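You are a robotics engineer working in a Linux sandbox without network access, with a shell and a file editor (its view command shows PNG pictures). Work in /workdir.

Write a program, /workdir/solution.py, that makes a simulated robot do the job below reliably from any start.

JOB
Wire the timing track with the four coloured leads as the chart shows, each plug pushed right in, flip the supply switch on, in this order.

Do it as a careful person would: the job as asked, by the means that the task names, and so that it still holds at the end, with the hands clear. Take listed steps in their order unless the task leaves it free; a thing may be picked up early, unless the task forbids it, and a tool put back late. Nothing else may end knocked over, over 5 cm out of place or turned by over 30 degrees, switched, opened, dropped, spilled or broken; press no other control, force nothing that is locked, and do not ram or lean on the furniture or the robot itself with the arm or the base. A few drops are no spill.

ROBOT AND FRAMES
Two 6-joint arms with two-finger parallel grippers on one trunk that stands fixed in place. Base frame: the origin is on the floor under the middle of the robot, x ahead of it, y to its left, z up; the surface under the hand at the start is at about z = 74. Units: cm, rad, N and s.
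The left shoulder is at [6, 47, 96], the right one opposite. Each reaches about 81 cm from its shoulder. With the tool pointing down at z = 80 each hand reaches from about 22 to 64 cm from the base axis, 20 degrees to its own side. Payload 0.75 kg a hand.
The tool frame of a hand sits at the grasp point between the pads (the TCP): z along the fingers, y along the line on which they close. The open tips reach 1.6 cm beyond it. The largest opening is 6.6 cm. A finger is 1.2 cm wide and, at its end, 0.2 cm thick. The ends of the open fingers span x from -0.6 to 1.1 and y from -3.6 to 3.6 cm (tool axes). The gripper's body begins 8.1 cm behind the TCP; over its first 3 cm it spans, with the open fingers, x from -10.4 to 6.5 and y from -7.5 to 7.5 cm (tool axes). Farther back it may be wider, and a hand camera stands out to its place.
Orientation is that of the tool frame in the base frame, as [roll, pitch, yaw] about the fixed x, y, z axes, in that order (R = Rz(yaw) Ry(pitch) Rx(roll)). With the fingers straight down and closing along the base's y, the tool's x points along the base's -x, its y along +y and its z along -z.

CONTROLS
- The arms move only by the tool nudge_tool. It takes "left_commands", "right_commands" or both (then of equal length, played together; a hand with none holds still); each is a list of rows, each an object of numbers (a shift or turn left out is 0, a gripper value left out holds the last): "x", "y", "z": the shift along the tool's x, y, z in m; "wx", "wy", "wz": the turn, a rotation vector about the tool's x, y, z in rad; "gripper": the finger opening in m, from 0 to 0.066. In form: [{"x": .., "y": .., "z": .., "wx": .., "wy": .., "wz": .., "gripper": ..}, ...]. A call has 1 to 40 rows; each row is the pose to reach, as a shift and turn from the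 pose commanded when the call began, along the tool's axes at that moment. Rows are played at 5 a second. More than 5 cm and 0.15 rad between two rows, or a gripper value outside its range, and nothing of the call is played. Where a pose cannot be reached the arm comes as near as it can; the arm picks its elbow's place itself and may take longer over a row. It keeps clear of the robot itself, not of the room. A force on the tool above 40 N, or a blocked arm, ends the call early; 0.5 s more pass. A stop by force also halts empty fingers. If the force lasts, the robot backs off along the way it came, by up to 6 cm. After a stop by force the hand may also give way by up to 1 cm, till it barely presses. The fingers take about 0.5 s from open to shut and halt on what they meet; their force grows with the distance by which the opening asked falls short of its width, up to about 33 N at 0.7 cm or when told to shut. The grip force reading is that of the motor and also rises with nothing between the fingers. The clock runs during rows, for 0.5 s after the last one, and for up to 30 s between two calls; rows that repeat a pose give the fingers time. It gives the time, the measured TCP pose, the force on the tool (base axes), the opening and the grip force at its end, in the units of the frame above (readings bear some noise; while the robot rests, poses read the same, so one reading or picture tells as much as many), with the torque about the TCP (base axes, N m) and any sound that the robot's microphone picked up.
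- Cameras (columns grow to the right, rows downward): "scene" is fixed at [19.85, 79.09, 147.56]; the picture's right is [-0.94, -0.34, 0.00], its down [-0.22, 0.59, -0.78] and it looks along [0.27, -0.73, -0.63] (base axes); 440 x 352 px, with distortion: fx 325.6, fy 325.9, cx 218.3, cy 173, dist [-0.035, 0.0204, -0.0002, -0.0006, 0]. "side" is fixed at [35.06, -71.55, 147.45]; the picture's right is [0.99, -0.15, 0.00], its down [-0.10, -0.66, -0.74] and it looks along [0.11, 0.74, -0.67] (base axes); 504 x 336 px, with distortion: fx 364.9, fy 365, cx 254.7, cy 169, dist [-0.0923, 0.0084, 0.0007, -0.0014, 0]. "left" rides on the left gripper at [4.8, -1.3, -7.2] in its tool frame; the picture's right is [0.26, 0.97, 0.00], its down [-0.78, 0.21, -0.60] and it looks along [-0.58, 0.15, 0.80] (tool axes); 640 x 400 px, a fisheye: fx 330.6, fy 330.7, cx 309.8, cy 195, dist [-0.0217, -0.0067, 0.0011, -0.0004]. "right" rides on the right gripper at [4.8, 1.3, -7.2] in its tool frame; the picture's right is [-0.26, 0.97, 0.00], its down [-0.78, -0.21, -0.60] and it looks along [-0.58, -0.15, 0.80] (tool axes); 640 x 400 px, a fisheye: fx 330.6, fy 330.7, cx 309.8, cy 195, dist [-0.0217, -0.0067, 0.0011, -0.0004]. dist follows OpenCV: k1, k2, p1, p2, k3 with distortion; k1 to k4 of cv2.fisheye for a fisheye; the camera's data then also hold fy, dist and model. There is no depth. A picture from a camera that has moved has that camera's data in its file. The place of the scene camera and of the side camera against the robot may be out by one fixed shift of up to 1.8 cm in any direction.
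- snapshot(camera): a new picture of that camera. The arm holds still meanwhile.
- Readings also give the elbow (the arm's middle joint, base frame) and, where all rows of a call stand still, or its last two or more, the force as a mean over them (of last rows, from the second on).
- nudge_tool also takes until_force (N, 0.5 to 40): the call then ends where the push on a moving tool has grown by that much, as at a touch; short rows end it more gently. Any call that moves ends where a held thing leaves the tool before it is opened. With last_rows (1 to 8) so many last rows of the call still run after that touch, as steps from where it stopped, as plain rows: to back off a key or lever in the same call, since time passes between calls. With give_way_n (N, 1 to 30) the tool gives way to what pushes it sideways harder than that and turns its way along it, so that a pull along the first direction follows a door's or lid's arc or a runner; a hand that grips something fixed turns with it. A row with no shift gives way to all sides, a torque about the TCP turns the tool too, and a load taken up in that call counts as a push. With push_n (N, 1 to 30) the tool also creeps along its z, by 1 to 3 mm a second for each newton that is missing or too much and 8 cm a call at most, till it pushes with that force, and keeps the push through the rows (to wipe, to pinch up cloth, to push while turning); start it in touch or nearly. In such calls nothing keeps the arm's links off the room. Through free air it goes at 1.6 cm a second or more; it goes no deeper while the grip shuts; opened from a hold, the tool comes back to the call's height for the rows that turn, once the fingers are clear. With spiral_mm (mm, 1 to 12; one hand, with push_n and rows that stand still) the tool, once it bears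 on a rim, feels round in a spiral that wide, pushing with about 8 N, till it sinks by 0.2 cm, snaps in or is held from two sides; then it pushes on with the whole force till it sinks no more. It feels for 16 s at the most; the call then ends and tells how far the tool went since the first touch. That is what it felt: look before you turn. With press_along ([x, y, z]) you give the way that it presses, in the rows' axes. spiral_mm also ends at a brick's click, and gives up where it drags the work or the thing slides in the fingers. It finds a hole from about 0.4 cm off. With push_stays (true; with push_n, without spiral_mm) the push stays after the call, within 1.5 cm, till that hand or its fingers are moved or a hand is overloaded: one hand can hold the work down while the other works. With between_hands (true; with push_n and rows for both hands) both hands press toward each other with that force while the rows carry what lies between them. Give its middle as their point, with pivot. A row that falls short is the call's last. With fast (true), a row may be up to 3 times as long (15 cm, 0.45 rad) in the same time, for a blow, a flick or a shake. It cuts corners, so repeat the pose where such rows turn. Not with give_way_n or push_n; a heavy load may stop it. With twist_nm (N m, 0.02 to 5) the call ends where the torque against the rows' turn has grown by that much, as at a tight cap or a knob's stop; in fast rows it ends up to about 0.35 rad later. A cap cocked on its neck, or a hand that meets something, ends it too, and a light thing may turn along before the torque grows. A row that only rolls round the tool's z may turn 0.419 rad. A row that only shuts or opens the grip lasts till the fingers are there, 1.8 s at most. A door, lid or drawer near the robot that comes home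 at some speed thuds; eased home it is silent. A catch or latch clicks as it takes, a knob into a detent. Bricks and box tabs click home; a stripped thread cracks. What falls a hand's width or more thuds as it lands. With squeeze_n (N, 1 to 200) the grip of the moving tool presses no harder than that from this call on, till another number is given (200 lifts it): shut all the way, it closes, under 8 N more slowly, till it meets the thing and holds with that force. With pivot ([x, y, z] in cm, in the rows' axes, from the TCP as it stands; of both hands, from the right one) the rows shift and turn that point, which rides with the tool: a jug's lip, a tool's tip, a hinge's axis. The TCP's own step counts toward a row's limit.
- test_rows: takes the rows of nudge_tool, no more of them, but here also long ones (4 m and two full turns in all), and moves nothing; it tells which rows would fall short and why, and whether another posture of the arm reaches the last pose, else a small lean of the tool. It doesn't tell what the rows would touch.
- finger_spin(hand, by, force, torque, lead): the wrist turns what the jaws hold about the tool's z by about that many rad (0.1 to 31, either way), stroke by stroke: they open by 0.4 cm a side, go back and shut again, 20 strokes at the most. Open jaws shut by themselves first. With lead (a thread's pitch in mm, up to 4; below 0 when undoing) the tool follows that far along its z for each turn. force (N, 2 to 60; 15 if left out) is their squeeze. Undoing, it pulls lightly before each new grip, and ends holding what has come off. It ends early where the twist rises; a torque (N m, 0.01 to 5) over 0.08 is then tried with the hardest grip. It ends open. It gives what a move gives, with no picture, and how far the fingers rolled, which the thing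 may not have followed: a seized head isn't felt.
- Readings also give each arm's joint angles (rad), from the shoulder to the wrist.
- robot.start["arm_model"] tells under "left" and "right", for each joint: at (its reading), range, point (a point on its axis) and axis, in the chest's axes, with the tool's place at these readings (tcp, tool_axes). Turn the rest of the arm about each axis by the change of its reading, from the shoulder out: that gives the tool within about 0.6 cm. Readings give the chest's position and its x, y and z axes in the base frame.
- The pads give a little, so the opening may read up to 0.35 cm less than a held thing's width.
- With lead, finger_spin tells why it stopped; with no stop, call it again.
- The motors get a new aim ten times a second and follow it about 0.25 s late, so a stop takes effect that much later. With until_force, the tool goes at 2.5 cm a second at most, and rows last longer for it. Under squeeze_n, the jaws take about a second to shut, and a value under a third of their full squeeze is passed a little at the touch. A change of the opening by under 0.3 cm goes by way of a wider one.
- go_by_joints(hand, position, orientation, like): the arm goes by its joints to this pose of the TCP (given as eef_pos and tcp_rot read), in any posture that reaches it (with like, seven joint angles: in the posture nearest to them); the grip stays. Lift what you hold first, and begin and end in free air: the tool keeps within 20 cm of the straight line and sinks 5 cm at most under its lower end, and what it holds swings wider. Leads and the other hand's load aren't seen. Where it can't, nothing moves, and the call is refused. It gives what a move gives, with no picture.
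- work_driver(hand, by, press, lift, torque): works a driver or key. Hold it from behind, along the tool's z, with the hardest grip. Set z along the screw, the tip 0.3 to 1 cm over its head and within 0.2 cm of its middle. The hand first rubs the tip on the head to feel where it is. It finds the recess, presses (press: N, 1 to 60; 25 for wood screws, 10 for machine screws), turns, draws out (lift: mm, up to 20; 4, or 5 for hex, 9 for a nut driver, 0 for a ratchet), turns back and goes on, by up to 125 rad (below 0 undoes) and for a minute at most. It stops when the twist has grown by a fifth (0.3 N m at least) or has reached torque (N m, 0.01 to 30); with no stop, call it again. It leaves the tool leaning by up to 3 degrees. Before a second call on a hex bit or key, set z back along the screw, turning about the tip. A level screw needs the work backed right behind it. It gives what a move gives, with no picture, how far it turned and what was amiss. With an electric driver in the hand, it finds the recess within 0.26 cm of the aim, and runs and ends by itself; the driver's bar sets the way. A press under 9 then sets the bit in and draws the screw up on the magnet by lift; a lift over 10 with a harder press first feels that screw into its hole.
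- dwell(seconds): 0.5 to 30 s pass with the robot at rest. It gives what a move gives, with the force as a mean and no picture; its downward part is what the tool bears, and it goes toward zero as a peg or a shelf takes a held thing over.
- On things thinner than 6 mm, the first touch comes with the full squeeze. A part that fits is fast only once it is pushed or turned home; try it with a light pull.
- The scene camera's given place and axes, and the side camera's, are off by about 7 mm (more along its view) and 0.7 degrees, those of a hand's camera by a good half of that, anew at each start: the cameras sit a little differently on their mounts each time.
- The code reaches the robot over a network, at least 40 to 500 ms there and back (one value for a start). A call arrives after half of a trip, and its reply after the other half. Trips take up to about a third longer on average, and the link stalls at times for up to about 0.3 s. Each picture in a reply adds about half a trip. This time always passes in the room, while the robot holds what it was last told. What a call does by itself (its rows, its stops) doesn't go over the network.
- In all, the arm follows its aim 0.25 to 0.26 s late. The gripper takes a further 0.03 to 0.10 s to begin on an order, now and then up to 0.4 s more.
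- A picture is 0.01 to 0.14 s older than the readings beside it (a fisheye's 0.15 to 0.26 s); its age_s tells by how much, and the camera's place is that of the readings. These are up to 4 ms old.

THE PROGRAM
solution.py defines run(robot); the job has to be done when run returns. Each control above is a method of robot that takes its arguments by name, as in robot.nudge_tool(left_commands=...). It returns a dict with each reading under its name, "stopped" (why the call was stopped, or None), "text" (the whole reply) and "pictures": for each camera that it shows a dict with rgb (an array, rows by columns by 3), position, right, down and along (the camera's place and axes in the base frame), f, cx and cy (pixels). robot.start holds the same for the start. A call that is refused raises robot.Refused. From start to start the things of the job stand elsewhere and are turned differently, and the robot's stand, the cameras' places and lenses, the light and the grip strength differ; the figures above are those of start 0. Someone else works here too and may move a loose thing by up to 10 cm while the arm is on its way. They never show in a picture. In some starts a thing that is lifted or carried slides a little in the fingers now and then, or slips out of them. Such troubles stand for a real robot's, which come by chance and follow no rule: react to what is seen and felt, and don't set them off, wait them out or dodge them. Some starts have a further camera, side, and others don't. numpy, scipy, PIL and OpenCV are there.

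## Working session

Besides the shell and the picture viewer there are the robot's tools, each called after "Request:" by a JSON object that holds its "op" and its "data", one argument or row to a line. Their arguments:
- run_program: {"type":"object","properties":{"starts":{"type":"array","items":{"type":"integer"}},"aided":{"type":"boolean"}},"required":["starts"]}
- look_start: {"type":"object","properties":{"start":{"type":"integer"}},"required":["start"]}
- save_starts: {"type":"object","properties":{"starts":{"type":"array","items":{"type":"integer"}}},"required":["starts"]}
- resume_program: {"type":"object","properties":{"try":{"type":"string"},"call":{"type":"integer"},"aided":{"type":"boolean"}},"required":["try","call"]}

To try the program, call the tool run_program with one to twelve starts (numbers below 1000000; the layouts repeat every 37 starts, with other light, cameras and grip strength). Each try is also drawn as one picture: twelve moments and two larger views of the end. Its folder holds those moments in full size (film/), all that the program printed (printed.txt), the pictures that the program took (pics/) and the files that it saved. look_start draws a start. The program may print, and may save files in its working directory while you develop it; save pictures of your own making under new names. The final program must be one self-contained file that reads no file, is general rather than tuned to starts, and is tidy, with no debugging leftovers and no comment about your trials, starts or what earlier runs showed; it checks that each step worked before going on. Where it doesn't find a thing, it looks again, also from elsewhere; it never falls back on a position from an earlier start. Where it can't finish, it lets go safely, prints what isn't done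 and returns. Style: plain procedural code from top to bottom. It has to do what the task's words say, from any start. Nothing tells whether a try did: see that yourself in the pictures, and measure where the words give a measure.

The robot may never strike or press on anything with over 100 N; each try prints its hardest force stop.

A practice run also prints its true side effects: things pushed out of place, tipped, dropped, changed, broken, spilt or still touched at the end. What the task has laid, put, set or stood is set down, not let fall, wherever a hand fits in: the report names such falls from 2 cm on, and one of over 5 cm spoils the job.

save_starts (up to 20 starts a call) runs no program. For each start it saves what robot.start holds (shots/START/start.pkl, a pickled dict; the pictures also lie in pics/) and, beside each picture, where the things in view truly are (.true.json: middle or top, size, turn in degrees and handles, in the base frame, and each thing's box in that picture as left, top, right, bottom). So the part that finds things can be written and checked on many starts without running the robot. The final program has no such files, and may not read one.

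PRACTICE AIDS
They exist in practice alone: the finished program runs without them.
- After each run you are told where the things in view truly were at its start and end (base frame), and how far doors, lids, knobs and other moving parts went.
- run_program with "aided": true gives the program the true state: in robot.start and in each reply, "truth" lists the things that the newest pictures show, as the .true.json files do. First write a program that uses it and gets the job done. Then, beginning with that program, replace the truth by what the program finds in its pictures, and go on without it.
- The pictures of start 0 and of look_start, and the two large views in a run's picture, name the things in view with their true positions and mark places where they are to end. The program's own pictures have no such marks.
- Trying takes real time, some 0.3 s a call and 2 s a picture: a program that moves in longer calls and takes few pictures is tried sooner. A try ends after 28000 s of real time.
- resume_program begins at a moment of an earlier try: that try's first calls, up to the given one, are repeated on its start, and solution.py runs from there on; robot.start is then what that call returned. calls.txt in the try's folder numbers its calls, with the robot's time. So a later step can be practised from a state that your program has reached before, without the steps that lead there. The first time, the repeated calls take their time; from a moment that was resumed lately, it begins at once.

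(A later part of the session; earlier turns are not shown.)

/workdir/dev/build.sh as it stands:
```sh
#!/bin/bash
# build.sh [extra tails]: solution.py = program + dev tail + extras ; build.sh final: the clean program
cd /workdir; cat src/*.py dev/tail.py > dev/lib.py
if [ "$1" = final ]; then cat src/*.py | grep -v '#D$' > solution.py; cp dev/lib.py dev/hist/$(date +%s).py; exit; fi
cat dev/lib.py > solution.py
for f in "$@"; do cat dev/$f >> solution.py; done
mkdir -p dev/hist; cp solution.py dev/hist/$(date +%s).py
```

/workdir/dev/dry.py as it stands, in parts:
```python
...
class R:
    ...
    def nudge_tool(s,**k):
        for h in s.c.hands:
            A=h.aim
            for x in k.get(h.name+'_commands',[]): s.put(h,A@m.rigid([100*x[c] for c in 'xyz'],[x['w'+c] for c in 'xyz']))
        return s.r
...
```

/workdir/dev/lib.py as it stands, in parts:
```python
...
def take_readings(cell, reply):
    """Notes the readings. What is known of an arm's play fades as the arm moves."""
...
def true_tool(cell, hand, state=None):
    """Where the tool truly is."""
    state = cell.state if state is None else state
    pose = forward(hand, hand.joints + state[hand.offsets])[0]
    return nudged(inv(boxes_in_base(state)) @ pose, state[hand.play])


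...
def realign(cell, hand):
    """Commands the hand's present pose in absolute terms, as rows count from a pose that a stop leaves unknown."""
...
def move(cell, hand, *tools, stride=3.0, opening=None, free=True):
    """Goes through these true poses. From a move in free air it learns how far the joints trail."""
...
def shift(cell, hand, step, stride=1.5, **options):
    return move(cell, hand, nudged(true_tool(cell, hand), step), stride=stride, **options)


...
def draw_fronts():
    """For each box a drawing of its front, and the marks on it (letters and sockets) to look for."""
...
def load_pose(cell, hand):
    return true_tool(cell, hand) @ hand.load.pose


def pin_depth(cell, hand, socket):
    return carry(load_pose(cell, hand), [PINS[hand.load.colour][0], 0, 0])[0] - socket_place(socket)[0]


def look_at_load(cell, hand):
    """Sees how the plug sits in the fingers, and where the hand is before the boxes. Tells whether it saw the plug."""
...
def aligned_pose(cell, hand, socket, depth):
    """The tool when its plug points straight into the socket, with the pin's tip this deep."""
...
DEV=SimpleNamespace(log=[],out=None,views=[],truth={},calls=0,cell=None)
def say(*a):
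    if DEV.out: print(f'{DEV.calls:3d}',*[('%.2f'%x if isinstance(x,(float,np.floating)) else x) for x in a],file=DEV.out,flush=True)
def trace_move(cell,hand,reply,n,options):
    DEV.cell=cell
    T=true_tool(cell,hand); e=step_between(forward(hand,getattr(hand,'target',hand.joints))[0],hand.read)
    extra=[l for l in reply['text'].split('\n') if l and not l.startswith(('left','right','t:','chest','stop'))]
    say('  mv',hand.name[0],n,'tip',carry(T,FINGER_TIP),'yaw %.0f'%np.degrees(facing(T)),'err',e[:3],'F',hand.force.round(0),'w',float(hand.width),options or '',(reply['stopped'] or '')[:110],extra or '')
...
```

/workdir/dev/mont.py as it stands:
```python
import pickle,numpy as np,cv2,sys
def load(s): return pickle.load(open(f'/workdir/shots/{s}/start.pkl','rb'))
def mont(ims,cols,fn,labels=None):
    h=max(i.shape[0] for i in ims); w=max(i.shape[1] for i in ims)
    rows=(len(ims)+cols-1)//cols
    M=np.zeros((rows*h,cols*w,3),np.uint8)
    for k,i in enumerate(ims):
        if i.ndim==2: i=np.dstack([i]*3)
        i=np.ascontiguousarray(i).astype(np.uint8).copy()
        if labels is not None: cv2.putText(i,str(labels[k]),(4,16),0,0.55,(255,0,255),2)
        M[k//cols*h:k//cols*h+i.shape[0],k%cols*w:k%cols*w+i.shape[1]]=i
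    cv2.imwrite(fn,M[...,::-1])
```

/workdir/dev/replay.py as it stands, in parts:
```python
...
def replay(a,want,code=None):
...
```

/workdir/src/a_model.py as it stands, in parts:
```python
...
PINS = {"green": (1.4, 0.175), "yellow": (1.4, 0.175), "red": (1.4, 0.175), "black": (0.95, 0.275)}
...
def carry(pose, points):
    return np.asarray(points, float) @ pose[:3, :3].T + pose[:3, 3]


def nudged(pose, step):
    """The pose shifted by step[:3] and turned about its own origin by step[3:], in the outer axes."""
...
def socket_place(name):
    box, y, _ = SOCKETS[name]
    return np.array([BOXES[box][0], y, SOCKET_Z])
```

```bash
cd /workdir; for r in 011_start42 011_start63; do grep -hE "STEP|SETBACK|RESULT|gap|END|state|lost" runs/$r/trace.txt | sed -E 's/ +/ /g' | cut -c1-170; done
```

```text
 22 STEP START plug_in left [0.35 0. 0. 2.7 0. ] START -0.0
 38 RESULT START left False
 45 RESULT START left False
 52 RESULT START left False
 59 RESULT START left True
 62 gap START -0.03 1.00
 70 STEP FINISH plug_in right [0.35 0. 0. 2.7 0. ] FINISH 0.0
 86 RESULT FINISH right True
 89 gap FINISH -0.01 1.00
 97 STEP 1 plug_in left [0.35 0. 0. 2.7 0. ] 1 -0.0
114 RESULT 1 left True
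117 gap 1 0.06 0.97
125 STEP 2 pull_clear left [-12.01 22.27 0.2 ] ypr [92.6 0. 0. ] [0.1 0. 0. 2. 0.08] [-12.01 18.27 0.2 ] ypr [92.6 0. 0. ]
145 STEP 2 plug_in left [0.35 0. 0. 2.7 0. ] 2 -0.0
159 RESULT 2 left False
162 RESULT 2 left False
165 RESULT 2 left False
168 RESULT 2 left False
171 RESULT 2 left False
174 RESULT 2 left False
177 RESULT 2 left False
177 SETBACK the plug doesn't go into 2
190 STEP 2 plug_in left [0.35 0. 0. 2.7 0. ] 2 -0.0
205 RESULT 2 left True
208 gap 2 0.09 1.00
216 STEP DC OUT plug_in right [0.35 0. 0. 2.7 0. ] DC OUT 0.0
232 RESULT DC OUT right False
236 RESULT DC OUT right False
239 RESULT DC OUT right False
242 RESULT DC OUT right False
245 RESULT DC OUT right False
251 RESULT DC OUT right False
258 RESULT DC OUT right False
259 SETBACK the plug doesn't go into DC OUT
271 STEP DC OUT plug_in right [0.35 0. 0. 2.7 0. ] DC OUT 0.0
287 RESULT DC OUT right False
294 RESULT DC OUT right False
301 RESULT DC OUT right False
308 RESULT DC OUT right False
315 RESULT DC OUT right False
319 RESULT DC OUT right False
325 RESULT DC OUT right False
326 SETBACK the plug doesn't go into DC OUT
338 STEP DC OUT lay_aside right [0.35 0. 0. 2.7 0. ] [-17. 4.95 0. ] ypr [-75. 0. 0.]
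358 STEP DC OUT lay_aside left [0.35 0. 0. 2.7 0. ] [-21. 8.95 0. ] ypr [-75. 0. 0.]
380 STEP DC OUT pull_clear left [-17.99 12.33 0.2 ] ypr [-112.5 0. 0. ] [0.1 0. 0. 2. 0.08] [-21.99 16.33 0.2 ] ypr [-112.5 0. 0. ]
390 lost True
390 SETBACK the lead doesn't lie as it did
400 STEP DC OUT pull_clear left [-17.73 13.3 0.2 ] ypr [-106.6 0. 0. ] [0.1 0. 0. 2. 0.08] [-21.73 17.3 0.2 ] ypr [-106.6 0. 0. ]
408 lost True
408 SETBACK the lead doesn't lie as it did
418 STEP DC IN plug_in left [0.35 0. 0. 2.7 0. ] DC IN -0.0
432 RESULT DC IN left False
435 RESULT DC IN left False
438 RESULT DC IN left False
441 RESULT DC IN left False
444 RESULT DC IN left False
447 RESULT DC IN left False
450 RESULT DC IN left False
450 SETBACK the plug doesn't go into DC IN
463 STEP DC IN plug_in left [0.35 0. 0. 2.7 0. ] DC IN -0.0
477 RESULT DC IN left False
480 RESULT DC IN left False
483 RESULT DC IN left False
486 RESULT DC IN left False
489 RESULT DC IN left False
491 SETBACK the plug doesn't go into DC IN
506 STEP DC IN lay_aside left [0.35 0. 0. 2.7 0. ] [-13. 20.94 0. ] ypr [50. 0. 0.]
530 STEP DC IN lay_aside left [0.35 0. 0. 2.7 0. ] [-15. 16.94 0. ] ypr [0. 0. 0.]
552 STEP DC IN pull_clear left [-20.46 19.77 0.2 ] ypr [-21.2 0. 0. ] [0.1 0. 0. 2. 0.08] [-22.46 23.77 0.2 ] ypr [-21.2 0. 0. ]
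560 lost True
560 SETBACK the lead doesn't lie as it did
570 STEP DC IN pull_clear left [-19.55 19.35 0.2 ] ypr [-38.6 0. 0. ] [0.1 0. 0. 2. 0.08] [-23.55 17.35 0.2 ] ypr [-38.6 0. 0. ]
578 lost True
578 SETBACK the lead doesn't lie as it did
590 STEP DC OUT plug_in right [0.35 0. 0. 2.7 0. ] DC OUT 0.0
606 RESULT DC OUT right False
613 RESULT DC OUT right True
616 gap DC OUT -0.00 0.82
626 STEP DC IN plug_in left [0.35 0. 0. 2.7 0. ] DC IN -0.0
639 RESULT DC IN left False
645 RESULT DC IN left False
652 RESULT DC IN left False
659 RESULT DC IN left True
662 gap DC IN 0.06 0.97
708 END real 993 cpu 45 sim 1000.90
708 state [ 50.48 -12.95 74.18 0. ] [-0.6 -0.1 -0.3 1.6 -0.6 2.3] [-1.7 -0.6 0.2 5.3 -1.2 -0.2] [ 4.28 -1.58 -7.11] [ 5.49 1.72 -7.29]
 22 STEP START pull_clear left [-0.08 47.28 0.2 ] ypr [77.6 0. 0. ] [ 0.6 0. -0.75 2.7 0.48] [-10.08 47.28 0.2 ] ypr [77.6 0. 0. ]
 41 STEP START plug_in left [0.35 0. 0. 2.7 0. ] START -0.0
 55 RESULT START left False
 60 RESULT START left True
 63 gap START -0.01 0.97
 71 STEP FINISH plug_in right [0.35 0. 0. 2.7 0. ] FINISH 0.0
 87 RESULT FINISH right True
 90 gap FINISH 0.02 1.00
 98 STEP 1 plug_in left [0.35 0. 0. 2.7 0. ] 1 -0.0
115 RESULT 1 left True
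118 gap 1 -0.03 0.95
126 STEP 2 pull_clear left [-10.6 22.68 0.2 ] ypr [78.7 0. 0. ] [0.1 0. 0. 2. 0.08] [-22.6 16.68 0.2 ] ypr [78.7 0. 0. ]
148 STEP 2 plug_in left [0.35 0. 0. 2.7 0. ] 2 -0.0
162 RESULT 2 left False
165 RESULT 2 left False
168 RESULT 2 left False
171 RESULT 2 left False
177 RESULT 2 left True
180 gap 2 0.07 0.99
190 STEP DC OUT plug_in right [0.35 0. 0. 2.7 0. ] DC OUT 0.0
206 RESULT DC OUT right False
213 RESULT DC OUT right False
220 RESULT DC OUT right False
227 RESULT DC OUT right False
234 RESULT DC OUT right False
241 RESULT DC OUT right False
248 RESULT DC OUT right False
249 SETBACK the plug doesn't go into DC OUT
261 STEP DC OUT plug_in right [0.35 0. 0. 2.7 0. ] DC OUT 0.0
277 RESULT DC OUT right False
284 RESULT DC OUT right False
288 RESULT DC OUT right False
291 RESULT DC OUT right False
294 RESULT DC OUT right False
300 RESULT DC OUT right False
307 RESULT DC OUT right False
308 SETBACK the plug doesn't go into DC OUT
321 STEP DC OUT lay_aside right [0.35 0. 0. 2.7 0. ] [-19. -0.82 0. ] ypr [-75. 0. 0.]
344 STEP DC OUT lay_aside right [0.35 0. 0. 2.7 0. ] [-17. -0.82 0. ] ypr [-75. 0. 0.]
369 STEP DC OUT pull_clear right [-21.58 0.15 0.2 ] ypr [-36.5 0. 0. ] [0.1 0. 0. 2. 0.08] [-23.58 4.15 0.2 ] ypr [-36.5 0. 0. ]
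376 lost True
376 SETBACK the lead doesn't lie as it did
386 STEP DC OUT pull_clear right [-21.12 -0.18 0.2 ] ypr [-37.9 0. 0. ] [0.1 0. 0. 2. 0.08] [-23.12 3.82 0.2 ] ypr [-37.9 0. 0. ]
393 lost True
393 SETBACK the lead doesn't lie as it did
403 STEP DC IN pull_clear left [-10.45 23.57 0.2 ] ypr [87.7 0. 0. ] [0.1 0. 0. 2. 0.08] [-16.45 7.57 0.2 ] ypr [87.7 0. 0. ]
411 lost True
411 SETBACK the lead doesn't lie as it did
421 STEP DC IN pull_clear left [-10.46 23.46 0.2 ] ypr [81.5 0. 0. ] [0.1 0. 0. 2. 0.08] [-20.46 11.46 0.2 ] ypr [81.5 0. 0. ]
429 lost True
429 SETBACK the lead doesn't lie as it did
439 STEP DC OUT plug_in right [0.35 0. 0. 2.7 0. ] DC OUT 0.0
455 RESULT DC OUT right False
462 RESULT DC OUT right False
469 RESULT DC OUT right False
476 RESULT DC OUT right False
483 RESULT DC OUT right False
490 RESULT DC OUT right False
497 RESULT DC OUT right False
498 SETBACK the plug doesn't go into DC OUT
510 STEP SPLIT plug_in left [0.35 0. 0. 2.7 0. ] SPLIT -0.0
527 RESULT SPLIT left True
530 gap SPLIT -0.01 0.97
538 STEP DC OUT lay_aside right [0.35 0. 0. 2.7 0. ] [-15. 1.23 0. ] ypr [-25. 0. 0.]
558 STEP DC OUT pull_clear left [-20.45 2.09 0.2 ] ypr [-10.5 0. 0. ] [0.1 0. 0. 2. 0.08] [-24.45 0.09 0.2 ] ypr [-10.5 0. 0. ]
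566 lost True
566 SETBACK the lead doesn't lie as it did
576 STEP 3 plug_in left [0.35 0. 0. 2.7 0. ] 3 -0.0
592 RESULT 3 left False
596 RESULT 3 left False
599 RESULT 3 left False
602 RESULT 3 left False
605 RESULT 3 left False
608 RESULT 3 left False
611 RESULT 3 left False
611 SETBACK the plug doesn't go into 3
623 STEP 3 plug_in left [0.35 0. 0. 2.7 0. ] 3 -0.0
638 RESULT 3 left False
641 RESULT 3 left False
644 RESULT 3 left False
647 RESULT 3 left False
650 RESULT 3 left False
653 RESULT 3 left False
656 RESULT 3 left False
656 SETBACK the plug doesn't go into 3
671 STEP 3 lay_aside left [0.35 0. 0. 2.7 0. ] [-19. -0.85 0. ] ypr [-75. 0. 0.]
688 END real 1110 cpu 42 sim 1204.10
688 state [54.62 -7.15 74.12 0.02] [-2. -0.4 0.2 3.3 3.6 -0.5] [ 0.6 -0.6 0.5 1.4 -1.9 -4.5] [ 4.41 -1.02 -6.22] [ 4.44 1.19 -6.24]
```

View /workdir/runs/011_start42/film.png

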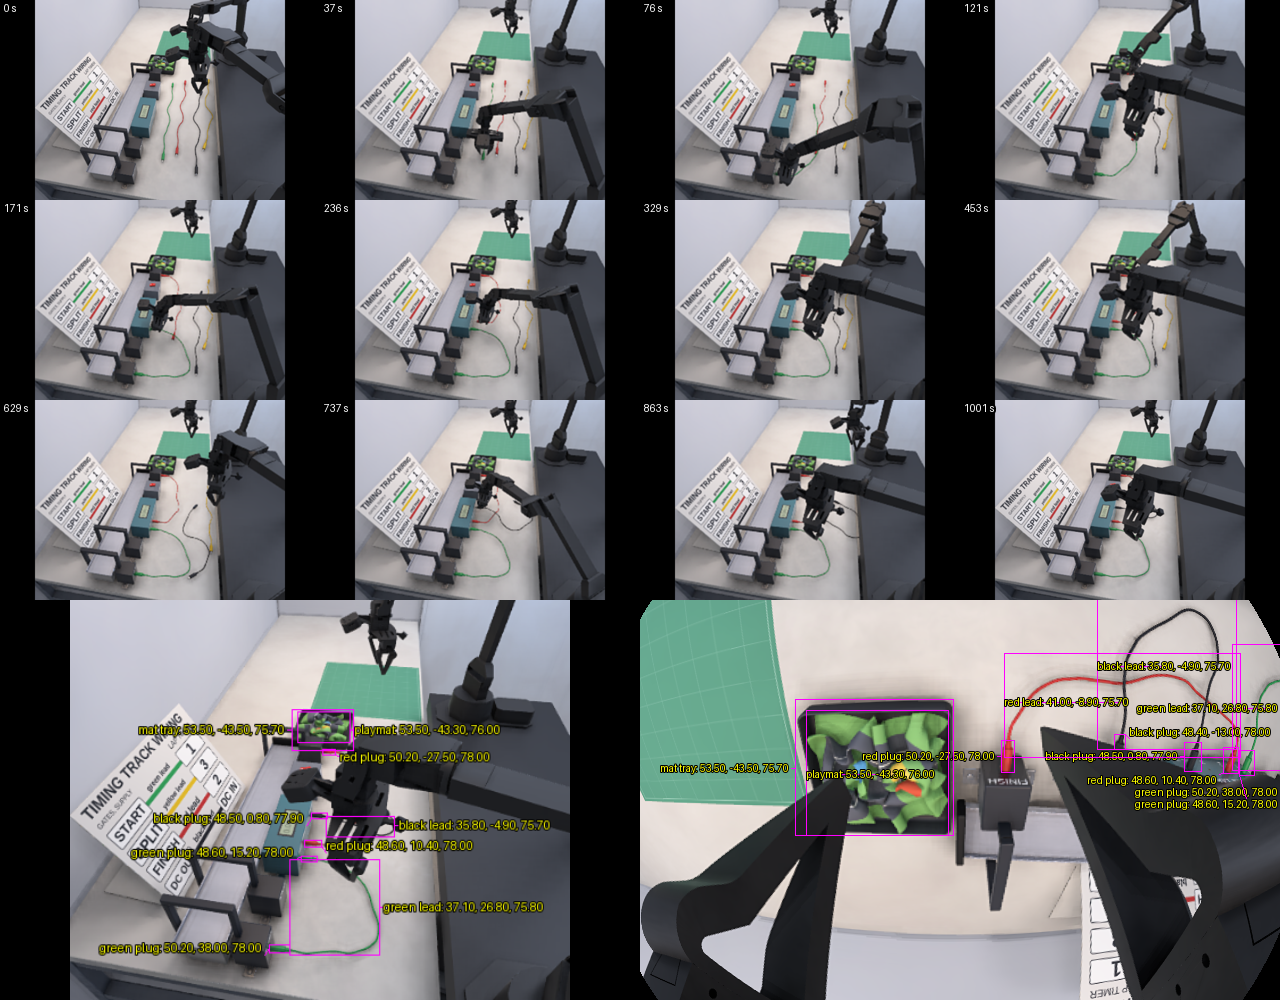

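```bash
cd /workdir; dev/tr 011_start42 30 62; echo; dev/tr 011_start42 153 178
```

```text
 30 mv l 5 tip [-8.11 39.46 0.41] yaw 92 err [-0.02 -0.02 0.02] F [0. 0. 1.] w 1.10 
 31 mv l 28 tip [-4.37 50.93 5.16] yaw -0 err [-0.07 -0.07 0.07] F [-8. 1. 2.] w 1.10 
 32 loc 6 ['SPLIT'] [0.11 0.12 -0.23] [0. -0.5 -0.1]
 32 load [1.42 0.05 -1.93] ypr [1. 22. -0.6] 0.74 at [-2.33 51.1 5.25] ypr [0.8 1.2 -0.7]
 33 mv l 5 tip [-2.9 51.04 3.72] yaw -1 err [0.02 0.06 0.07] F [-6. 1. 3.] w 1.10 
 34 loc 8 ['SPLIT'] [0.07 0.01 -0.05] [-0. -0.2 -0.1]
 34 load [1.41 0.05 -1.92] ypr [1. 22. -0.9] 0.81 at [-0.93 51.06 4.04] ypr [-0.2 -0.1 -1.]
 35 mv l 10 tip [-1.45 51.06 3.6] yaw -1 err [-0.19 0.07 -0.04] F [-9. 0. 2.] w 1.10 
 35 tip err [0.36 0.06 -0.03]
 36 mv l 7 tip [-0.69 51.02 3.61] yaw -1 err [-0.89 -0. -0.42] F [-17. 2. 6.] w 1.10 
 36 pushed [1.12 0.03 -0.06]
 37 mv l 5 tip [-0.63 50.98 3.6] yaw -1 err [-1.24 -0.08 -0.75] F [-12. 0. -5.] w 1.10 
 37 pushed [1.18 0.01 -0.06]
 38 mv l 5 tip [-0.45 51.02 3.68] yaw -1 err [-1.49 -0.09 -1.01] F [-14. -1. -7.] w 1.09 
 38 pushed [1.36 0.04 0.04]
 38 RESULT START left False
 39 mv l 8 tip [-3.94 51.08 3.67] yaw -1 err [-0.12 0.07 -0.02] F [8. -2. -4.] w 1.09 
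 40 mv l 3 tip [-2.99 50.97 3.6] yaw -1 err [-0.09 -0.02 -0.03] F [-7. 0. 2.] w 1.09 
 41 loc 8 ['SPLIT'] [0.03 0.02 -0.06] [-0.1 -0.2 -0.2]
 41 load [1.37 0.02 -1.96] ypr [0.3 23.7 0.3] 0.76 at [-1.08 50.97 3.88] ypr [-0.7 1.4 1.]
 42 mv l 10 tip [-1.37 51. 3.6] yaw -1 err [-0.15 -0.01 -0.04] F [-8. 1. 2.] w 1.09 
 42 tip err [0.39 0.01 -0.04]
 43 mv l 7 tip [-0.62 51.02 3.59] yaw -1 err [-0.84 -0. -0.43] F [-19. 3. 6.] w 1.09 
 43 pushed [1.15 0.03 -0.06]
 44 mv l 5 tip [-0.53 51.03 3.59] yaw -1 err [-1.16 -0.03 -0.75] F [-9. 0. -6.] w 1.09 
 44 pushed [1.24 0.03 -0.06]
 45 mv l 5 tip [-0.48 51. 3.63] yaw -1 err [-1.51 -0.08 -1.03] F [-14. 0. -8.] w 1.09 
 45 pushed [1.29 0.03 -0.01]
 45 RESULT START left False
 46 mv l 8 tip [-3.78 51.13 3.63] yaw -1 err [0. 0.12 -0.01] F [8. -1. -4.] w 1.09 
 47 mv l 3 tip [-2.82 51.04 3.75] yaw -1 err [0.04 0.05 0.11] F [-7. 2. 4.] w 1.09 
 48 loc 7 ['SPLIT'] [0.02 0.02 -0.05] [0.1 -0.1 0.1]
 48 load [1.33 0.01 -1.99] ypr [0.2 25.5 1.] 0.86 at [-0.95 51.06 4.03] ypr [-0.2 1.6 2.4]
 49 mv l 10 tip [-1.35 51.01 3.53] yaw -1 err [-0.15 0.06 -0.11] F [-9. 1. 2.] w 1.09 
 49 tip err [0.38 0.02 -0.09]
 50 mv l 7 tip [-0.64 51.03 3.55] yaw -1 err [-0.88 0.01 -0.45] F [-18. 2. 5.] w 1.09 
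 50 pushed [1.09 0.03 -0.1]
 51 mv l 5 tip [-0.5 51.02 3.58] yaw -1 err [-1.13 -0.04 -0.74] F [-11. 0. -6.] w 1.09 
 51 pushed [1.23 0.01 -0.07]
 52 mv l 5 tip [-0.39 51.01 3.61] yaw -1 err [-1.41 -0.07 -1.03] F [-15. -0. -7.] w 1.09 
 52 pushed [1.35 -0. -0.03]
 52 RESULT START left False
 53 mv l 8 tip [-3.67 51.22 3.62] yaw -1 err [0.07 0.21 -0.] F [8. -2. -4.] w 1.09 
 54 mv l 3 tip [-2.73 51.03 3.67] yaw -1 err [0.1 0.02 0.05] F [-7. 2. 1.] w 1.09 
 55 loc 7 ['SPLIT'] [0.02 -0.01 -0.01] [0.1 -0.2 0.]
 55 load [1.29 0.02 -2.06] ypr [0.3 27.3 0.5] 0.80 at [-0.88 51.03 3.98] ypr [0.3 1.6 2.6]
 56 mv l 9 tip [-1.25 51.03 3.6] yaw -1 err [-0.08 -0. -0.03] F [-9. 1. 4.] w 1.09 
 56 tip err [0.46 0.02 -0.05]
 57 mv l 7 tip [-0.47 51.02 3.59] yaw -1 err [-0.71 -0. -0.43] F [-16. 2. 5.] w 1.09 
 57 pushed [1.24 0.03 -0.07]
 58 mv l 5 tip [-0.4 51.01 3.62] yaw -2 err [-1.01 -0.04 -0.71] F [-9. 1. -5.] w 1.09 
 58 pushed [1.31 0. -0.03]
 59 mv l 5 tip [-0.27 51.06 3.67] yaw -2 err [-1.25 -0.02 -0.97] F [-11. 0. -5.] w 1.09 ['heard: snap']
 59 pushed [1.44 0.02 0.03]
 59 RESULT START left True
 60 mv l 5 tip [-0.35 51.07 3.67] yaw -2 err [-0.07 0.01 -0.] F [-5. 1. -0.] w 2.39 
 61 mv l 5 tip [-3.18 50.94 9.03] yaw -3 err [-0.1 0.11 -0.] F [7. -3. -4.] w 2.39 
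 62 loc 9 ['SPLIT'] [0.02 0.02 0.01] [-0. -0.1 0.1]
 62 gap START -0.03 1.00

153 loc 0 [] [0. 0. 0.] [0. 0. 0.]
153 match 0.84
153 sight [-11.64 24.91 0.61] ypr [82.8 1.1 -2.]
153 miss [0.05 -0.01 0.]
154 mv l 5 tip [-11.49 24.79 0.27] yaw 83 err [0.12 -0.16 0.08] F [1. -0. -0.] w 1.09 
155 mv l 19 tip [-5.62 23.31 5.26] yaw -0 err [0.15 -0. 0.18] F [-7. 8. 1.] w 1.09 
156 loc 7 [] [-0.01 -0.02 0.] [-0.1 -0.1 0.]
156 load [1.29 0.02 -1.84] ypr [0.3 21.3 0.6] 0.90 at [-3.86 23.31 5.61] ypr [0.3 1.1 0.3]
157 mv l 5 tip [-4.25 23.33 3.83] yaw 0 err [0.01 -0.06 0.21] F [-7. 7. 3.] w 1.09 
158 loc 6 [] [0.01 -0.02 0.] [0. 0. -0.]
158 load [1.3 0.03 -1.85] ypr [0.4 21.1 0.9] 0.90 at [-2.47 23.33 4.2] ypr [0.2 -0.2 0.5]
159 mv l 10 tip [-2.99 23.27 3.58] yaw -0 err [-0.35 -0.11 -0.06] F [-12. 10. 5.] w 1.09 
159 tip err [0.19 -0.12 -0.08]
159 RESULT 2 left False
160 mv l 4 tip [-4.11 23.29 3.68] yaw -0 err [0.16 -0.08 0.04] F [8. -9. -4.] w 1.09 
161 loc 6 [] [0.03 -0.01 0.01] [-0. 0. -0.]
161 load [1.3 0.03 -1.85] ypr [0.4 21.2 0.8] 0.90 at [-2.31 23.29 4.06] ypr [-0.1 0.1 0.]
162 mv l 9 tip [-2.96 23.27 3.57] yaw -0 err [-0.33 -0.14 -0.06] F [-12. 10. 3.] w 1.09 
162 tip err [0.21 -0.12 -0.07]
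162 RESULT 2 left False
163 mv l 4 tip [-4.13 23.25 3.8] yaw -0 err [0.14 -0.14 0.16] F [9. -10. -4.] w 1.09 
164 loc 6 [] [-0. 0.02 -0.03] [-0. 0. 0.]
164 load [1.29 0.02 -1.84] ypr [0.4 21.4 0.3] 0.90 at [-2.37 23.28 4.15] ypr [-0.1 0.1 0.]
165 mv l 9 tip [-2.96 23.29 3.55] yaw -1 err [-0.34 -0.09 -0.14] F [-10. 8. 4.] w 1.09 
165 tip err [0.2 -0.1 -0.07]
165 RESULT 2 left False
166 mv l 4 tip [-4.13 23.26 3.71] yaw -0 err [0.14 -0.13 0.08] F [9. -9. -5.] w 1.09 
167 loc 6 [] [-0.01 -0.02 0.01] [-0. 0. -0.]
167 load [1.29 0.03 -1.85] ypr [0.5 21.4 1.2] 0.90 at [-2.38 23.26 4.09] ypr [0.1 0.1 1.2]
168 mv l 10 tip [-3.01 23.25 3.47] yaw -1 err [-0.39 -0.17 -0.04] F [-10. 9. 4.] w 1.09 
168 tip err [0.15 -0.14 -0.15]
168 RESULT 2 left False
169 mv l 4 tip [-4.18 23.36 3.82] yaw -1 err [0.08 -0.03 0.19] F [9. -9. -4.] w 1.09 
170 loc 7 [] [0.03 0.01 0.01] [0. 0. -0.1]
170 load [1.29 0.03 -1.84] ypr [0.5 21.2 1.] 0.90 at [-2.38 23.39 4.21] ypr [-0. -0.4 1.2]
171 mv l 10 tip [-2.94 23.32 3.58] yaw -1 err [-0.31 -0.04 -0.09] F [-9. 8. 2.] w 1.09 
171 tip err [0.23 -0.07 -0.05]
171 RESULT 2 left False
172 mv l 4 tip [-4.24 23.38 3.72] yaw -1 err [0.03 -0.02 0.09] F [10. -9. -4.] w 1.09 
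173 loc 6 [] [0.01 0. -0.02] [-0. 0. 0.]
173 load [1.3 0.02 -1.85] ypr [0.3 21.1 0.2] 0.90 at [-2.46 23.39 4.08] ypr [-0.1 -0.3 0.6]
174 mv l 10 tip [-3.01 23.27 3.41] yaw -1 err [-0.38 -0.18 -0.11] F [-10. 8. 4.] w 1.09 
174 tip err [0.17 -0.13 -0.22]
174 RESULT 2 left False
175 mv l 4 tip [-4.29 23.33 3.66] yaw -0 err [-0.01 -0.06 0.03] F [8. -9. -6.] w 1.09 
176 loc 6 [] [-0.01 0. 0.03] [-0.1 -0. -0.]
176 load [1.3 0.02 -1.84] ypr [0.3 21. 0.3] 0.90 at [-2.53 23.34 4.07] ypr [0. -0.2 0.7]
177 mv l 10 tip [-3.08 23.13 3.45] yaw -1 err [-0.44 -0.19 -0.13] F [-9. 9. 3.] w 1.09 
177 tip err [0.1 -0.28 -0.19]
177 RESULT 2 left False
177 SETBACK the plug doesn't go into 2
178 mv l 24 tip [-11.59 24.89 1.58] yaw 83 err [0.04 -0.07 -0.09] F [-1. -2. 3.] w 1.09 
```

```bash
cd /workdir; dev/tr 011_start42 224 259; dev/tr 011_start63 198 221
```

```text
224 mv r 5 tip [-23.87 -5.1 0.23] yaw -101 err [0.02 0.04 -0.01] F [-1. -1. -0.] w 1.10 
225 mv r 34 tip [-5.73 -0.15 4.9] yaw 0 err [0.06 -0.14 -0.2] F [-7. -7. 2.] w 1.10 
226 loc 13 ['DC IN', '3'] [-0.11 -0.05 -0.03] [0.1 0.3 -0.]
226 load [1.14 -0.06 -1.92] ypr [-0.6 21.5 -0.6] 0.88 at [-4.19 -0.25 5.07] ypr [-0.5 1.6 -0.3]
227 mv r 5 tip [-3.74 0.02 3.69] yaw 1 err [-0.04 -0.03 -0.06] F [-7. -6. 2.] w 1.10 
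228 loc 10 ['DC IN', 'DC OUT'] [-0.05 0. -0.1] [0.2 0.1 -0.]
228 load [1.11 -0.05 -1.9] ypr [-0.6 22.1 -0.6] 0.88 at [-2.17 0.01 3.85] ypr [0.2 0.8 -0.3]
229 mv r 11 tip [-2.26 0.06 3.59] yaw 0 err [-0.23 0.02 -0.13] F [-10. -9. 3.] w 1.11 
229 tip err [0.31 0.02 -0.15]
230 mv r 5 tip [-1.94 0.03 3.6] yaw 1 err [-1.23 0.57 -0.44] F [-14. -7. 3.] w 1.11 
230 pushed [0.63 0.02 -0.14]
231 mv r 5 tip [-1.91 0.09 3.6] yaw 0 err [-1.86 1.08 -0.7] F [-9. 0. -3.] w 1.11 
231 pushed [0.66 0.03 -0.15]
232 mv r 5 tip [-1.76 0.07 3.62] yaw 1 err [-2.38 1.56 -0.95] F [-9. 0. -7.] w 1.11 
232 pushed [0.81 0.05 -0.12]
232 RESULT DC OUT right False
233 mv r 7 tip [-4.5 0.06 3.79] yaw 1 err [0.07 -0.02 0.17] F [8. 8. -5.] w 1.10 
234 mv r 3 tip [-3.69 0.1 3.7] yaw 1 err [-0.03 0.07 -0.02] F [-7. -8. 3.] w 1.10 
235 loc 10 ['DC IN', 'DC OUT'] [0.04 -0.01 0.05] [-0.1 -0.1 0.1]
235 load [1.09 -0.03 -1.97] ypr [0.1 24.2 -0.6] 0.82 at [-2.03 0.08 3.96] ypr [0.6 2.1 -1.5]
236 mv r 10 tip [-2.29 -0.01 3.61] yaw 1 err [-0.27 -0.03 -0.11] F [-8. -8. 2.] w 1.10 
236 tip err [0.27 -0.03 -0.14]
236 RESULT DC OUT right False
237 mv r 4 tip [-3.61 -0.01 3.86] yaw 0 err [0.06 -0.05 0.13] F [10. 8. -4.] w 1.10 
238 loc 9 ['DC IN'] [-0.02 0.03 -0.03] [0. 0.1 -0.]
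238 load [1.06 -0.03 -1.95] ypr [-0. 24.6 -0.5] 0.84 at [-2.05 -0.02 4.1] ypr [-0.4 0.7 -1.6]
239 mv r 10 tip [-2.27 0.01 3.57] yaw 1 err [-0.27 -0.01 -0.12] F [-9. -8. 2.] w 1.10 
239 tip err [0.26 -0.01 -0.17]
239 RESULT DC OUT right False
240 mv r 4 tip [-3.53 0.01 3.77] yaw 1 err [0.09 -0.02 0.05] F [9. 8. -5.] w 1.10 
241 loc 9 ['DC IN'] [0. -0.01 0.04] [0. 0. -0.1]
241 load [1.07 -0.02 -1.95] ypr [0. 24.5 -0.5] 0.81 at [-1.96 -0.02 4.1] ypr [-0.1 0.1 -1.8]
242 mv r 10 tip [-2.27 0.01 3.61] yaw 1 err [-0.28 0.01 -0.08] F [-8. -8. 2.] w 1.10 
242 tip err [0.26 -0.01 -0.11]
242 RESULT DC OUT right False
243 mv r 4 tip [-3.65 0.02 3.76] yaw 1 err [-0.03 -0. 0.05] F [8. 8. -5.] w 1.10 
244 loc 9 ['DC IN'] [-0.02 0.02 0.] [0. 0. 0.]
244 load [1.07 -0.03 -1.95] ypr [0. 24.6 -1.] 0.79 at [-2.09 0.02 4.04] ypr [-0. 0.1 -2.6]
245 mv r 10 tip [-2.27 0.01 3.61] yaw 1 err [-0.29 0.01 -0.09] F [-9. -8. 3.] w 1.10 
245 tip err [0.26 -0. -0.12]
245 RESULT DC OUT right False
246 mv r 4 tip [-3.6 0.07 3.71] yaw 1 err [0.03 0.04 -0.01] F [7. 9. -5.] w 1.10 
247 loc 8 ['DC IN'] [-0. -0.02 -0.01] [-0. 0. -0.1]
247 load [1.07 -0.02 -1.93] ypr [-0. 24.5 0.5] 0.81 at [-2.03 0.02 3.99] ypr [-0.4 0.1 -1.2]
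248 mv r 10 tip [-2.19 0.03 3.57] yaw 1 err [-0.21 0.06 -0.08] F [-10. -10. 4.] w 1.10 
248 tip err [0.33 0.01 -0.13]
249 mv r 5 tip [-1.92 0.02 3.58] yaw 1 err [-1.25 0.58 -0.43] F [-14. -9. 5.] w 1.10 
249 pushed [0.6 0.02 -0.14]
250 mv r 5 tip [-1.88 0.06 3.57] yaw 1 err [-1.86 1.1 -0.7] F [-16. -8. -3.] w 1.10 
250 pushed [0.65 0.05 -0.15]
251 mv r 5 tip [-1.82 0.02 3.61] yaw 2 err [-2.47 1.55 -0.92] F [-11. 0. -7.] w 1.10 
251 pushed [0.7 0.04 -0.1]
251 RESULT DC OUT right False
252 mv r 7 tip [-4.54 0.05 3.66] yaw 2 err [-0.01 0.03 0.05] F [8. 8. -5.] w 1.10 
253 mv r 3 tip [-3.7 -0.02 3.65] yaw 2 err [-0.07 -0.02 -0.06] F [-7. -8. 4.] w 1.10 
254 loc 9 ['DC IN', 'DC OUT'] [-0. -0.01 -0.04] [0. -0. 0.1]
254 load [1.05 -0.02 -1.95] ypr [0.1 25. -1.2] 0.84 at [-2.13 -0.02 3.88] ypr [0.4 0.6 -4.4]
255 mv r 10 tip [-2.2 0.02 3.63] yaw 1 err [-0.23 -0.01 -0.08] F [-9. -9. 2.] w 1.10 
255 tip err [0.31 0.01 -0.1]
256 mv r 5 tip [-1.83 0.02 3.63] yaw 2 err [-1.18 0.6 -0.39] F [-17. -10. 5.] w 1.10 
256 pushed [0.68 0.04 -0.09]
257 mv r 5 tip [-1.82 0.06 3.63] yaw 2 err [-1.81 1.11 -0.65] F [-16. -9. -6.] w 1.10 
257 pushed [0.7 0.07 -0.1]
258 mv r 5 tip [-1.7 0.06 3.71] yaw 2 err [-2.36 1.6 -0.83] F [-10. -1. -8.] w 1.11 
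258 pushed [0.82 0.06 -0.01]
258 RESULT DC OUT right False
259 mv r 7 tip [-4.48 0.02 3.82] yaw 2 err [0.03 -0.04 0.11] F [7. 8. -4.] w 1.10 
259 SETBACK the plug doesn't go into DC OUT
198 mv r 5 tip [-13.29 -15.51 0.31] yaw -91 err [-0.01 0.03 0.01] F [-0. -1. 0.] w 1.06 
199 mv r 20 tip [-5.72 -0.24 4.98] yaw -0 err [0.09 -0.23 -0.11] F [-10. -10. 3.] w 1.06 
200 loc 10 ['DC IN'] [-0.06 -0.08 -0.06] [0.1 0.2 0.]
200 load [1.41 -0.06 -1.91] ypr [-1.1 19.8 -1.] 0.82 at [-3.87 -0.38 5.21] ypr [-1.2 0.2 -0.8]
201 mv r 5 tip [-4.04 0.06 3.62] yaw 1 err [-0.08 0.04 -0.08] F [-11. -11. 3.] w 1.06 
202 loc 9 ['DC IN', 'DC OUT'] [0.01 -0.07 -0.01] [0.1 0.1 0.2]
202 load [1.4 -0.06 -1.92] ypr [-1. 20.3 -1.2] 0.78 at [-2.14 -0.02 3.9] ypr [0.4 0.5 -1.3]
203 mv r 10 tip [-2.52 0. 3.57] yaw 1 err [-0.21 -0.02 -0.12] F [-14. -12. 2.] w 1.06 
203 tip err [0.33 -0.02 -0.15]
204 mv r 5 tip [-2.19 0.02 3.59] yaw 1 err [-1.37 0.79 -0.44] F [-21. -16. 4.] w 1.06 
204 pushed [0.66 -0. -0.14]
205 mv r 5 tip [-2.16 0.05 3.59] yaw 1 err [-2.13 1.47 -0.73] F [-4. 4. -6.] w 1.06 
205 pushed [0.69 0.02 -0.14]
206 mv r 5 tip [-2.15 0.06 3.6] yaw 1 err [-2.9 2.15 -1.] F [-7. 4. -7.] w 1.06 
206 pushed [0.7 0.03 -0.13]
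206 RESULT DC OUT right False
207 mv r 8 tip [-4.84 -0.09 3.46] yaw 1 err [0.01 -0.16 -0.13] F [12. 12. -4.] w 1.05 
208 mv r 3 tip [-4.05 -0.06 3.62] yaw 1 err [-0.1 -0.09 -0.07] F [-9. -8. 1.] w 1.05 
209 loc 9 ['DC OUT', 'DC IN'] [0.03 -0.01 -0.02] [0.1 0.1 0.1]
209 load [1.38 -0.04 -1.91] ypr [-0.5 20.7 -0.5] 0.81 at [-2.14 -0.07 3.91] ypr [0.5 1. -1.3]
210 mv r 10 tip [-2.48 -0.01 3.58] yaw 1 err [-0.19 -0.03 -0.1] F [-14. -14. 3.] w 1.05 
210 tip err [0.36 -0.03 -0.11]
211 mv r 5 tip [-2.12 0.01 3.57] yaw 1 err [-1.31 0.79 -0.44] F [-20. -16. 2.] w 1.05 
211 pushed [0.72 -0. -0.13]
212 mv r 5 tip [-2.09 0.04 3.57] yaw 1 err [-2.07 1.47 -0.72] F [-6. 2. -6.] w 1.05 
212 pushed [0.75 0.02 -0.14]
213 mv r 5 tip [-2.08 0.05 3.58] yaw 1 err [-2.84 2.15 -0.99] F [-11. -0. -8.] w 1.05 
213 pushed [0.76 0.02 -0.12]
213 RESULT DC OUT right False
214 mv r 8 tip [-4.84 -0.01 3.5] yaw 0 err [-0. -0.07 -0.07] F [12. 12. -4.] w 1.05 
215 mv r 3 tip [-4.04 -0.02 3.66] yaw 1 err [-0.1 -0.04 -0.01] F [-11. -10. 2.] w 1.05 
216 loc 9 ['DC IN', 'DC OUT'] [-0.03 -0.02 -0.01] [0.1 0.1 0.1]
216 load [1.37 -0.04 -1.94] ypr [-0.4 21.5 -0.9] 0.75 at [-2.19 -0.05 3.95] ypr [0.1 1. -2.3]
217 mv r 11 tip [-2.46 0. 3.57] yaw 1 err [-0.17 -0. -0.08] F [-14. -13. 2.] w 1.05 
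217 tip err [0.37 -0.02 -0.13]
218 mv r 5 tip [-2.13 0.03 3.55] yaw 1 err [-1.34 0.82 -0.47] F [-21. -17. 3.] w 1.05 
218 pushed [0.69 0.02 -0.15]
219 mv r 5 tip [-2.12 0.04 3.55] yaw 1 err [-2.1 1.47 -0.75] F [-6. 3. -7.] w 1.05 
219 pushed [0.71 0.03 -0.17]
220 mv r 5 tip [-2.11 0.05 3.62] yaw 1 err [-2.87 2.15 -0.96] F [-19. -10. -7.] w 1.05 
220 pushed [0.72 0.03 -0.09]
220 RESULT DC OUT right False
221 mv r 8 tip [-4.82 -0.04 3.5] yaw 1 err [0.01 -0.09 -0.11] F [12. 12. -4.] w 1.05 
```

```bash
cd /workdir; ls runs/011_start42 | head -20; cat dev/replay.py; python3 dev/replay.py 011_start42 158,170,204,228,235,254 "230,110,200,240,2"; grep -B8 -h "RESULT DC.*True" runs/010_start5/trace.txt runs/009_start0/trace.txt | grep -E "mv|RES" | sed -E 's/ +/ /g' | cut -c1-150
```

```text
calls.txt
film
film.png
log.pkl
pics
printed.txt
solution.py
trace.txt
"""replay.py RUN calls [crop x,y,w,h,k] [raw]: replays a run with the code it ran with, draws those pictures"""
import sys,glob,os,pickle,importlib.util
sys.path.insert(0,'/workdir/dev')
from mont import *
def rundir(a): return sorted(glob.glob('/workdir/runs/*'))[-1] if a=='-' else glob.glob('/workdir/runs/'+a)[0]
class Done(BaseException): pass
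class Fake:
    class Refused(Exception): pass
    def __init__(s,L,last): s.L=L; s.start=L[0][2]; s.i=0; s.last=min(last,len(L)-1)
    def __getattr__(s,n):
        def call(**kw):
            s.i+=1
            if s.i>s.last: raise Done()
            if s.L[s.i][0]!=n: print('diverged at',s.i); raise Done()
            if isinstance(s.L[s.i][2],str): raise s.Refused(s.L[s.i][2])
            return s.L[s.i][2]
        return call
def replay(a,want,code=None):
    d=rundir(a); os.environ['KEEP']='1'
    code=code or os.environ.get("CODE") or d+"/solution.py"
    sp=importlib.util.spec_from_file_location('m',code); m=importlib.util.module_from_spec(sp); sp.loader.exec_module(m)
    class Keep(list):
        def append(s,v):
            if v.number in want: list.append(s,v)
    m.DEV.views=Keep(); os.chdir('/tmp')
    try: m.run(Fake(pickle.load(open(d+'/log.pkl','rb')),max(want)))
    except Done: pass
    return m
def draw(m,v,crop,raw=False):
    x,y,w,h,k=crop
    im=cv2.resize(np.clip(v.rgb*float(os.environ.get('GAIN',1)),0,255).astype(np.uint8),None,fx=k,fy=k,interpolation=cv2.INTER_CUBIC)
    P=lambda p:tuple(np.round((p+.5)*k-.5).astype(int))
    if not raw:
        for mk in v.marks: cv2.circle(im,P(m.project(v,mk.place)),1,(255,0,255),-1)
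        for c,p,q in v.fits:
            p=v.pose@p
            for px in m.project(v,m.carry(p,np.r_[m.plug_outline(v,c,p)[0],[[m.PINS[c][0],0,0]]])): cv2.circle(im,P(px),int(k>1),(0,255,255) if q>.5 else (255,128,0),-1)
    return im[::-1,::-1][int(y*k):int((y+h)*k),int(x*k):int((x+w)*k)]
if __name__=='__main__':
    want=set()
    for t in sys.argv[2].split(','): t=t.split('-'); want|=set(range(int(t[0]),int(t[-1])+1))
    m=replay(sys.argv[1],want); crop=eval(sys.argv[3]) if len(sys.argv)>3 else (0,0,640,400,1)
    S=[draw(m,v,crop,len(sys.argv)>4) for v in m.DEV.views]
    mont(S,max(1,min(len(S),1950//S[0].shape[1])),'/workdir/view/a.png',[v.number for v in m.DEV.views])
 77 mv r 6 tip [-2.5 0.01 3.47] yaw 1 lag [-1.03 -0.18 -1.22] F [-14. -10. 3.] w 1.11 
 79 mv r 5 tip [-1.69 -0.01 3.51] yaw 1 lag [-1.24 -0.16 -1.2 ] F [-18. -13. 7.] w 1.11 ['heard: snap']
 79 RESULT DC OUT right True True
201 mv r 6 tip [-2.45 13.98 3.74] yaw -7 lag [-0.99 -0.06 -1.46] F [-16. -15. 4.] w 1.09 
203 mv r 5 tip [-1.82 14. 3.61] yaw -8 lag [-1.35 0.02 -1.57] F [-21. -19. 6.] w 1.10 
204 mv r 2 tip [-1.64 14.01 3.6 ] yaw -8 lag [-1.47 0.04 -1.58] F [-26. -22. 8.] w 1.10 ['heard: snap']
204 RESULT DC IN right True True
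```

View /workdir/view/a.png

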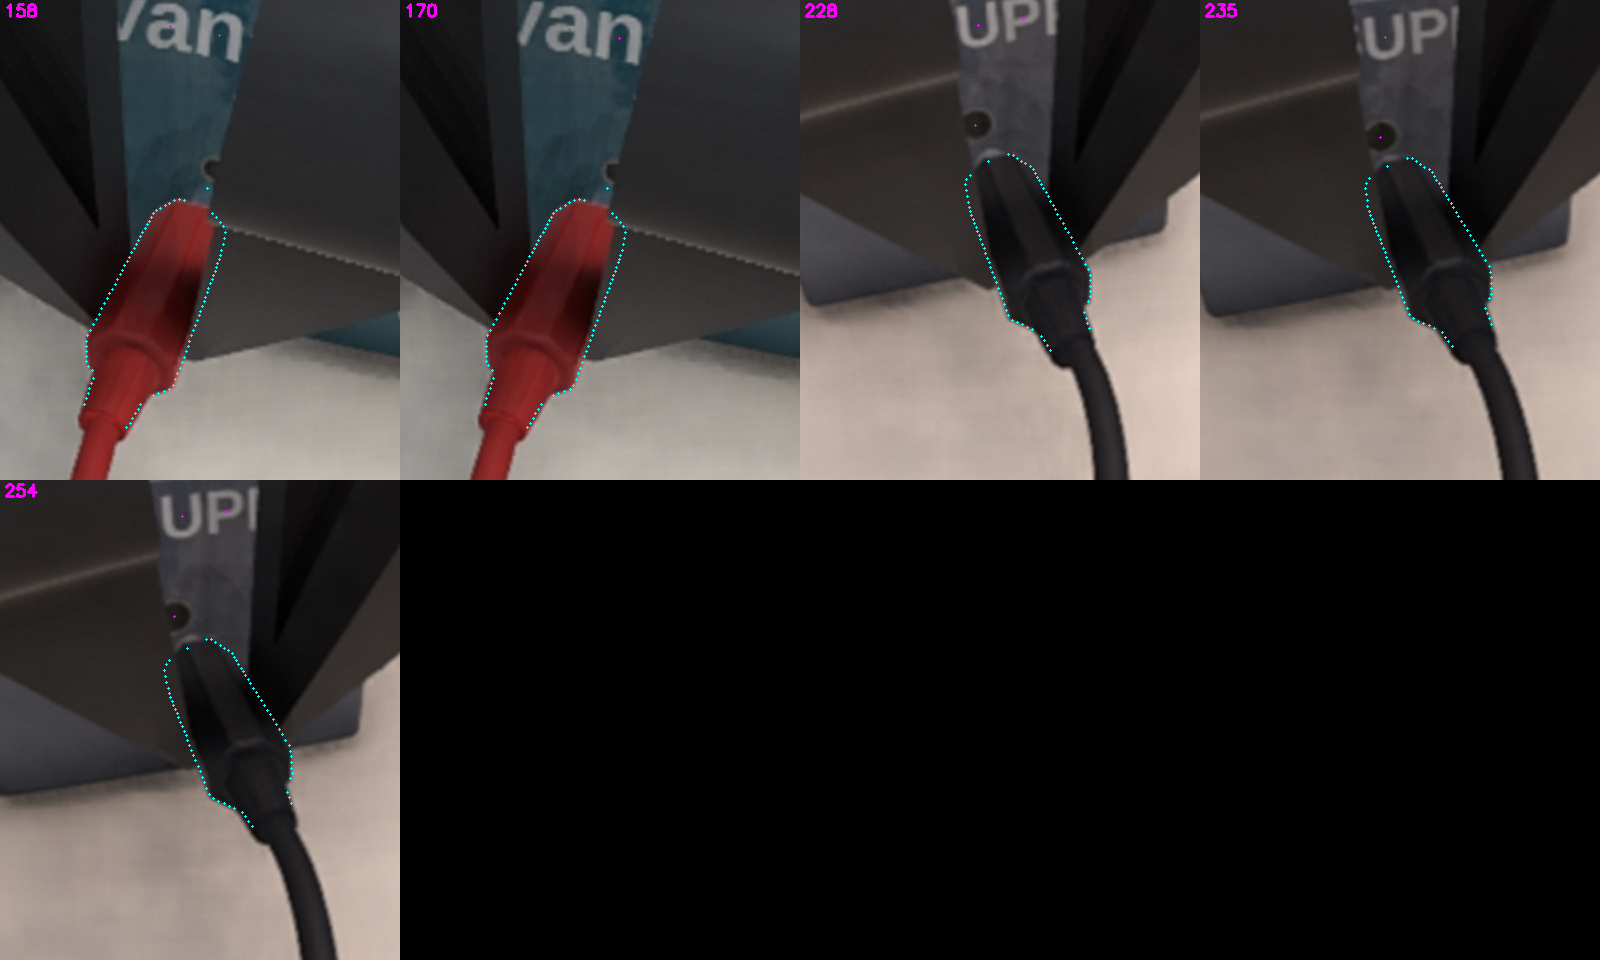

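```bash
cd /workdir; cat > dev/snap.py <<'E'
"""snap.py RUN N: the cell just before call N+1, as text in dev/cell.py (append to a build)"""
from replay import *
import base64
m=replay(sys.argv[1],{int(sys.argv[2])}); c=m.DEV.cell
c.robot=None; c.tries.clear(); c.fronts=None; c.plan=None
for k in [k for k in vars(c) if k in('views',)]: delattr(c,k)
open('/workdir/dev/cell.py','w').write(f'''
import base64
def restore(robot):
    cell=pickle.loads(base64.b64decode({base64.b64encode(pickle.dumps(c))!r}))
    cell.robot=robot; cell.fronts=draw_fronts(); take_readings(cell,robot.start); DEV.cell=cell
    return cell
''')
E
python3 dev/snap.py 011_start42 158; sed -n '157,160p' runs/011_start42/calls.txt | cut -c1-120
cat > dev/x3.py <<'E'
def raw(cell,hand,n=3,**kw):
    r=cell.robot.nudge_tool(**{hand.name+'_commands':[{}]*n},**kw); take_readings(cell,r); trace_move(cell,hand,r,n,kw); say(r['t'],r['stopped']); return r
def main(robot):
    cell=restore(robot); hand=[h for h in cell.hands if h.load][0]; socket='2' if hand.name=='left' else 'DC OUT'
    length=PINS[hand.load.colour][0]
    tip=lambda: say('TIP',carry(load_pose(cell, hand), [length, 0, 0]) - socket_place(socket))
    for off in ([0,0,0],[0,.25,0],[0,0,-.25],[0,-.2,.2]):
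        move(cell,hand,aligned_pose(cell,hand,socket,-1.1),stride=.6); look_at_load(cell,hand)
        move(cell, hand, *(nudged(aligned_pose(cell, hand, socket, d), off) for d in (-.7,-0.2)), stride=0.2, free=False); tip()
        ax=(true_tool(cell,hand)[:3,:3].T@[1,0,0]).tolist()
        raw(cell,hand,push_n=15,spiral_mm=4,press_along=ax); tip()
        realign(cell,hand); tip()
        shift(cell, hand, [-pin_depth(cell, hand, socket) - 2.5, 0, 0], 0.4, free=False); tip()
E
dev/build.sh cell.py x3.py
```

```text
157 231.6 s nudge_tool
158 231.7 s snapshot
159 234.5 s nudge_tool
160 235.9 s nudge_tool
```

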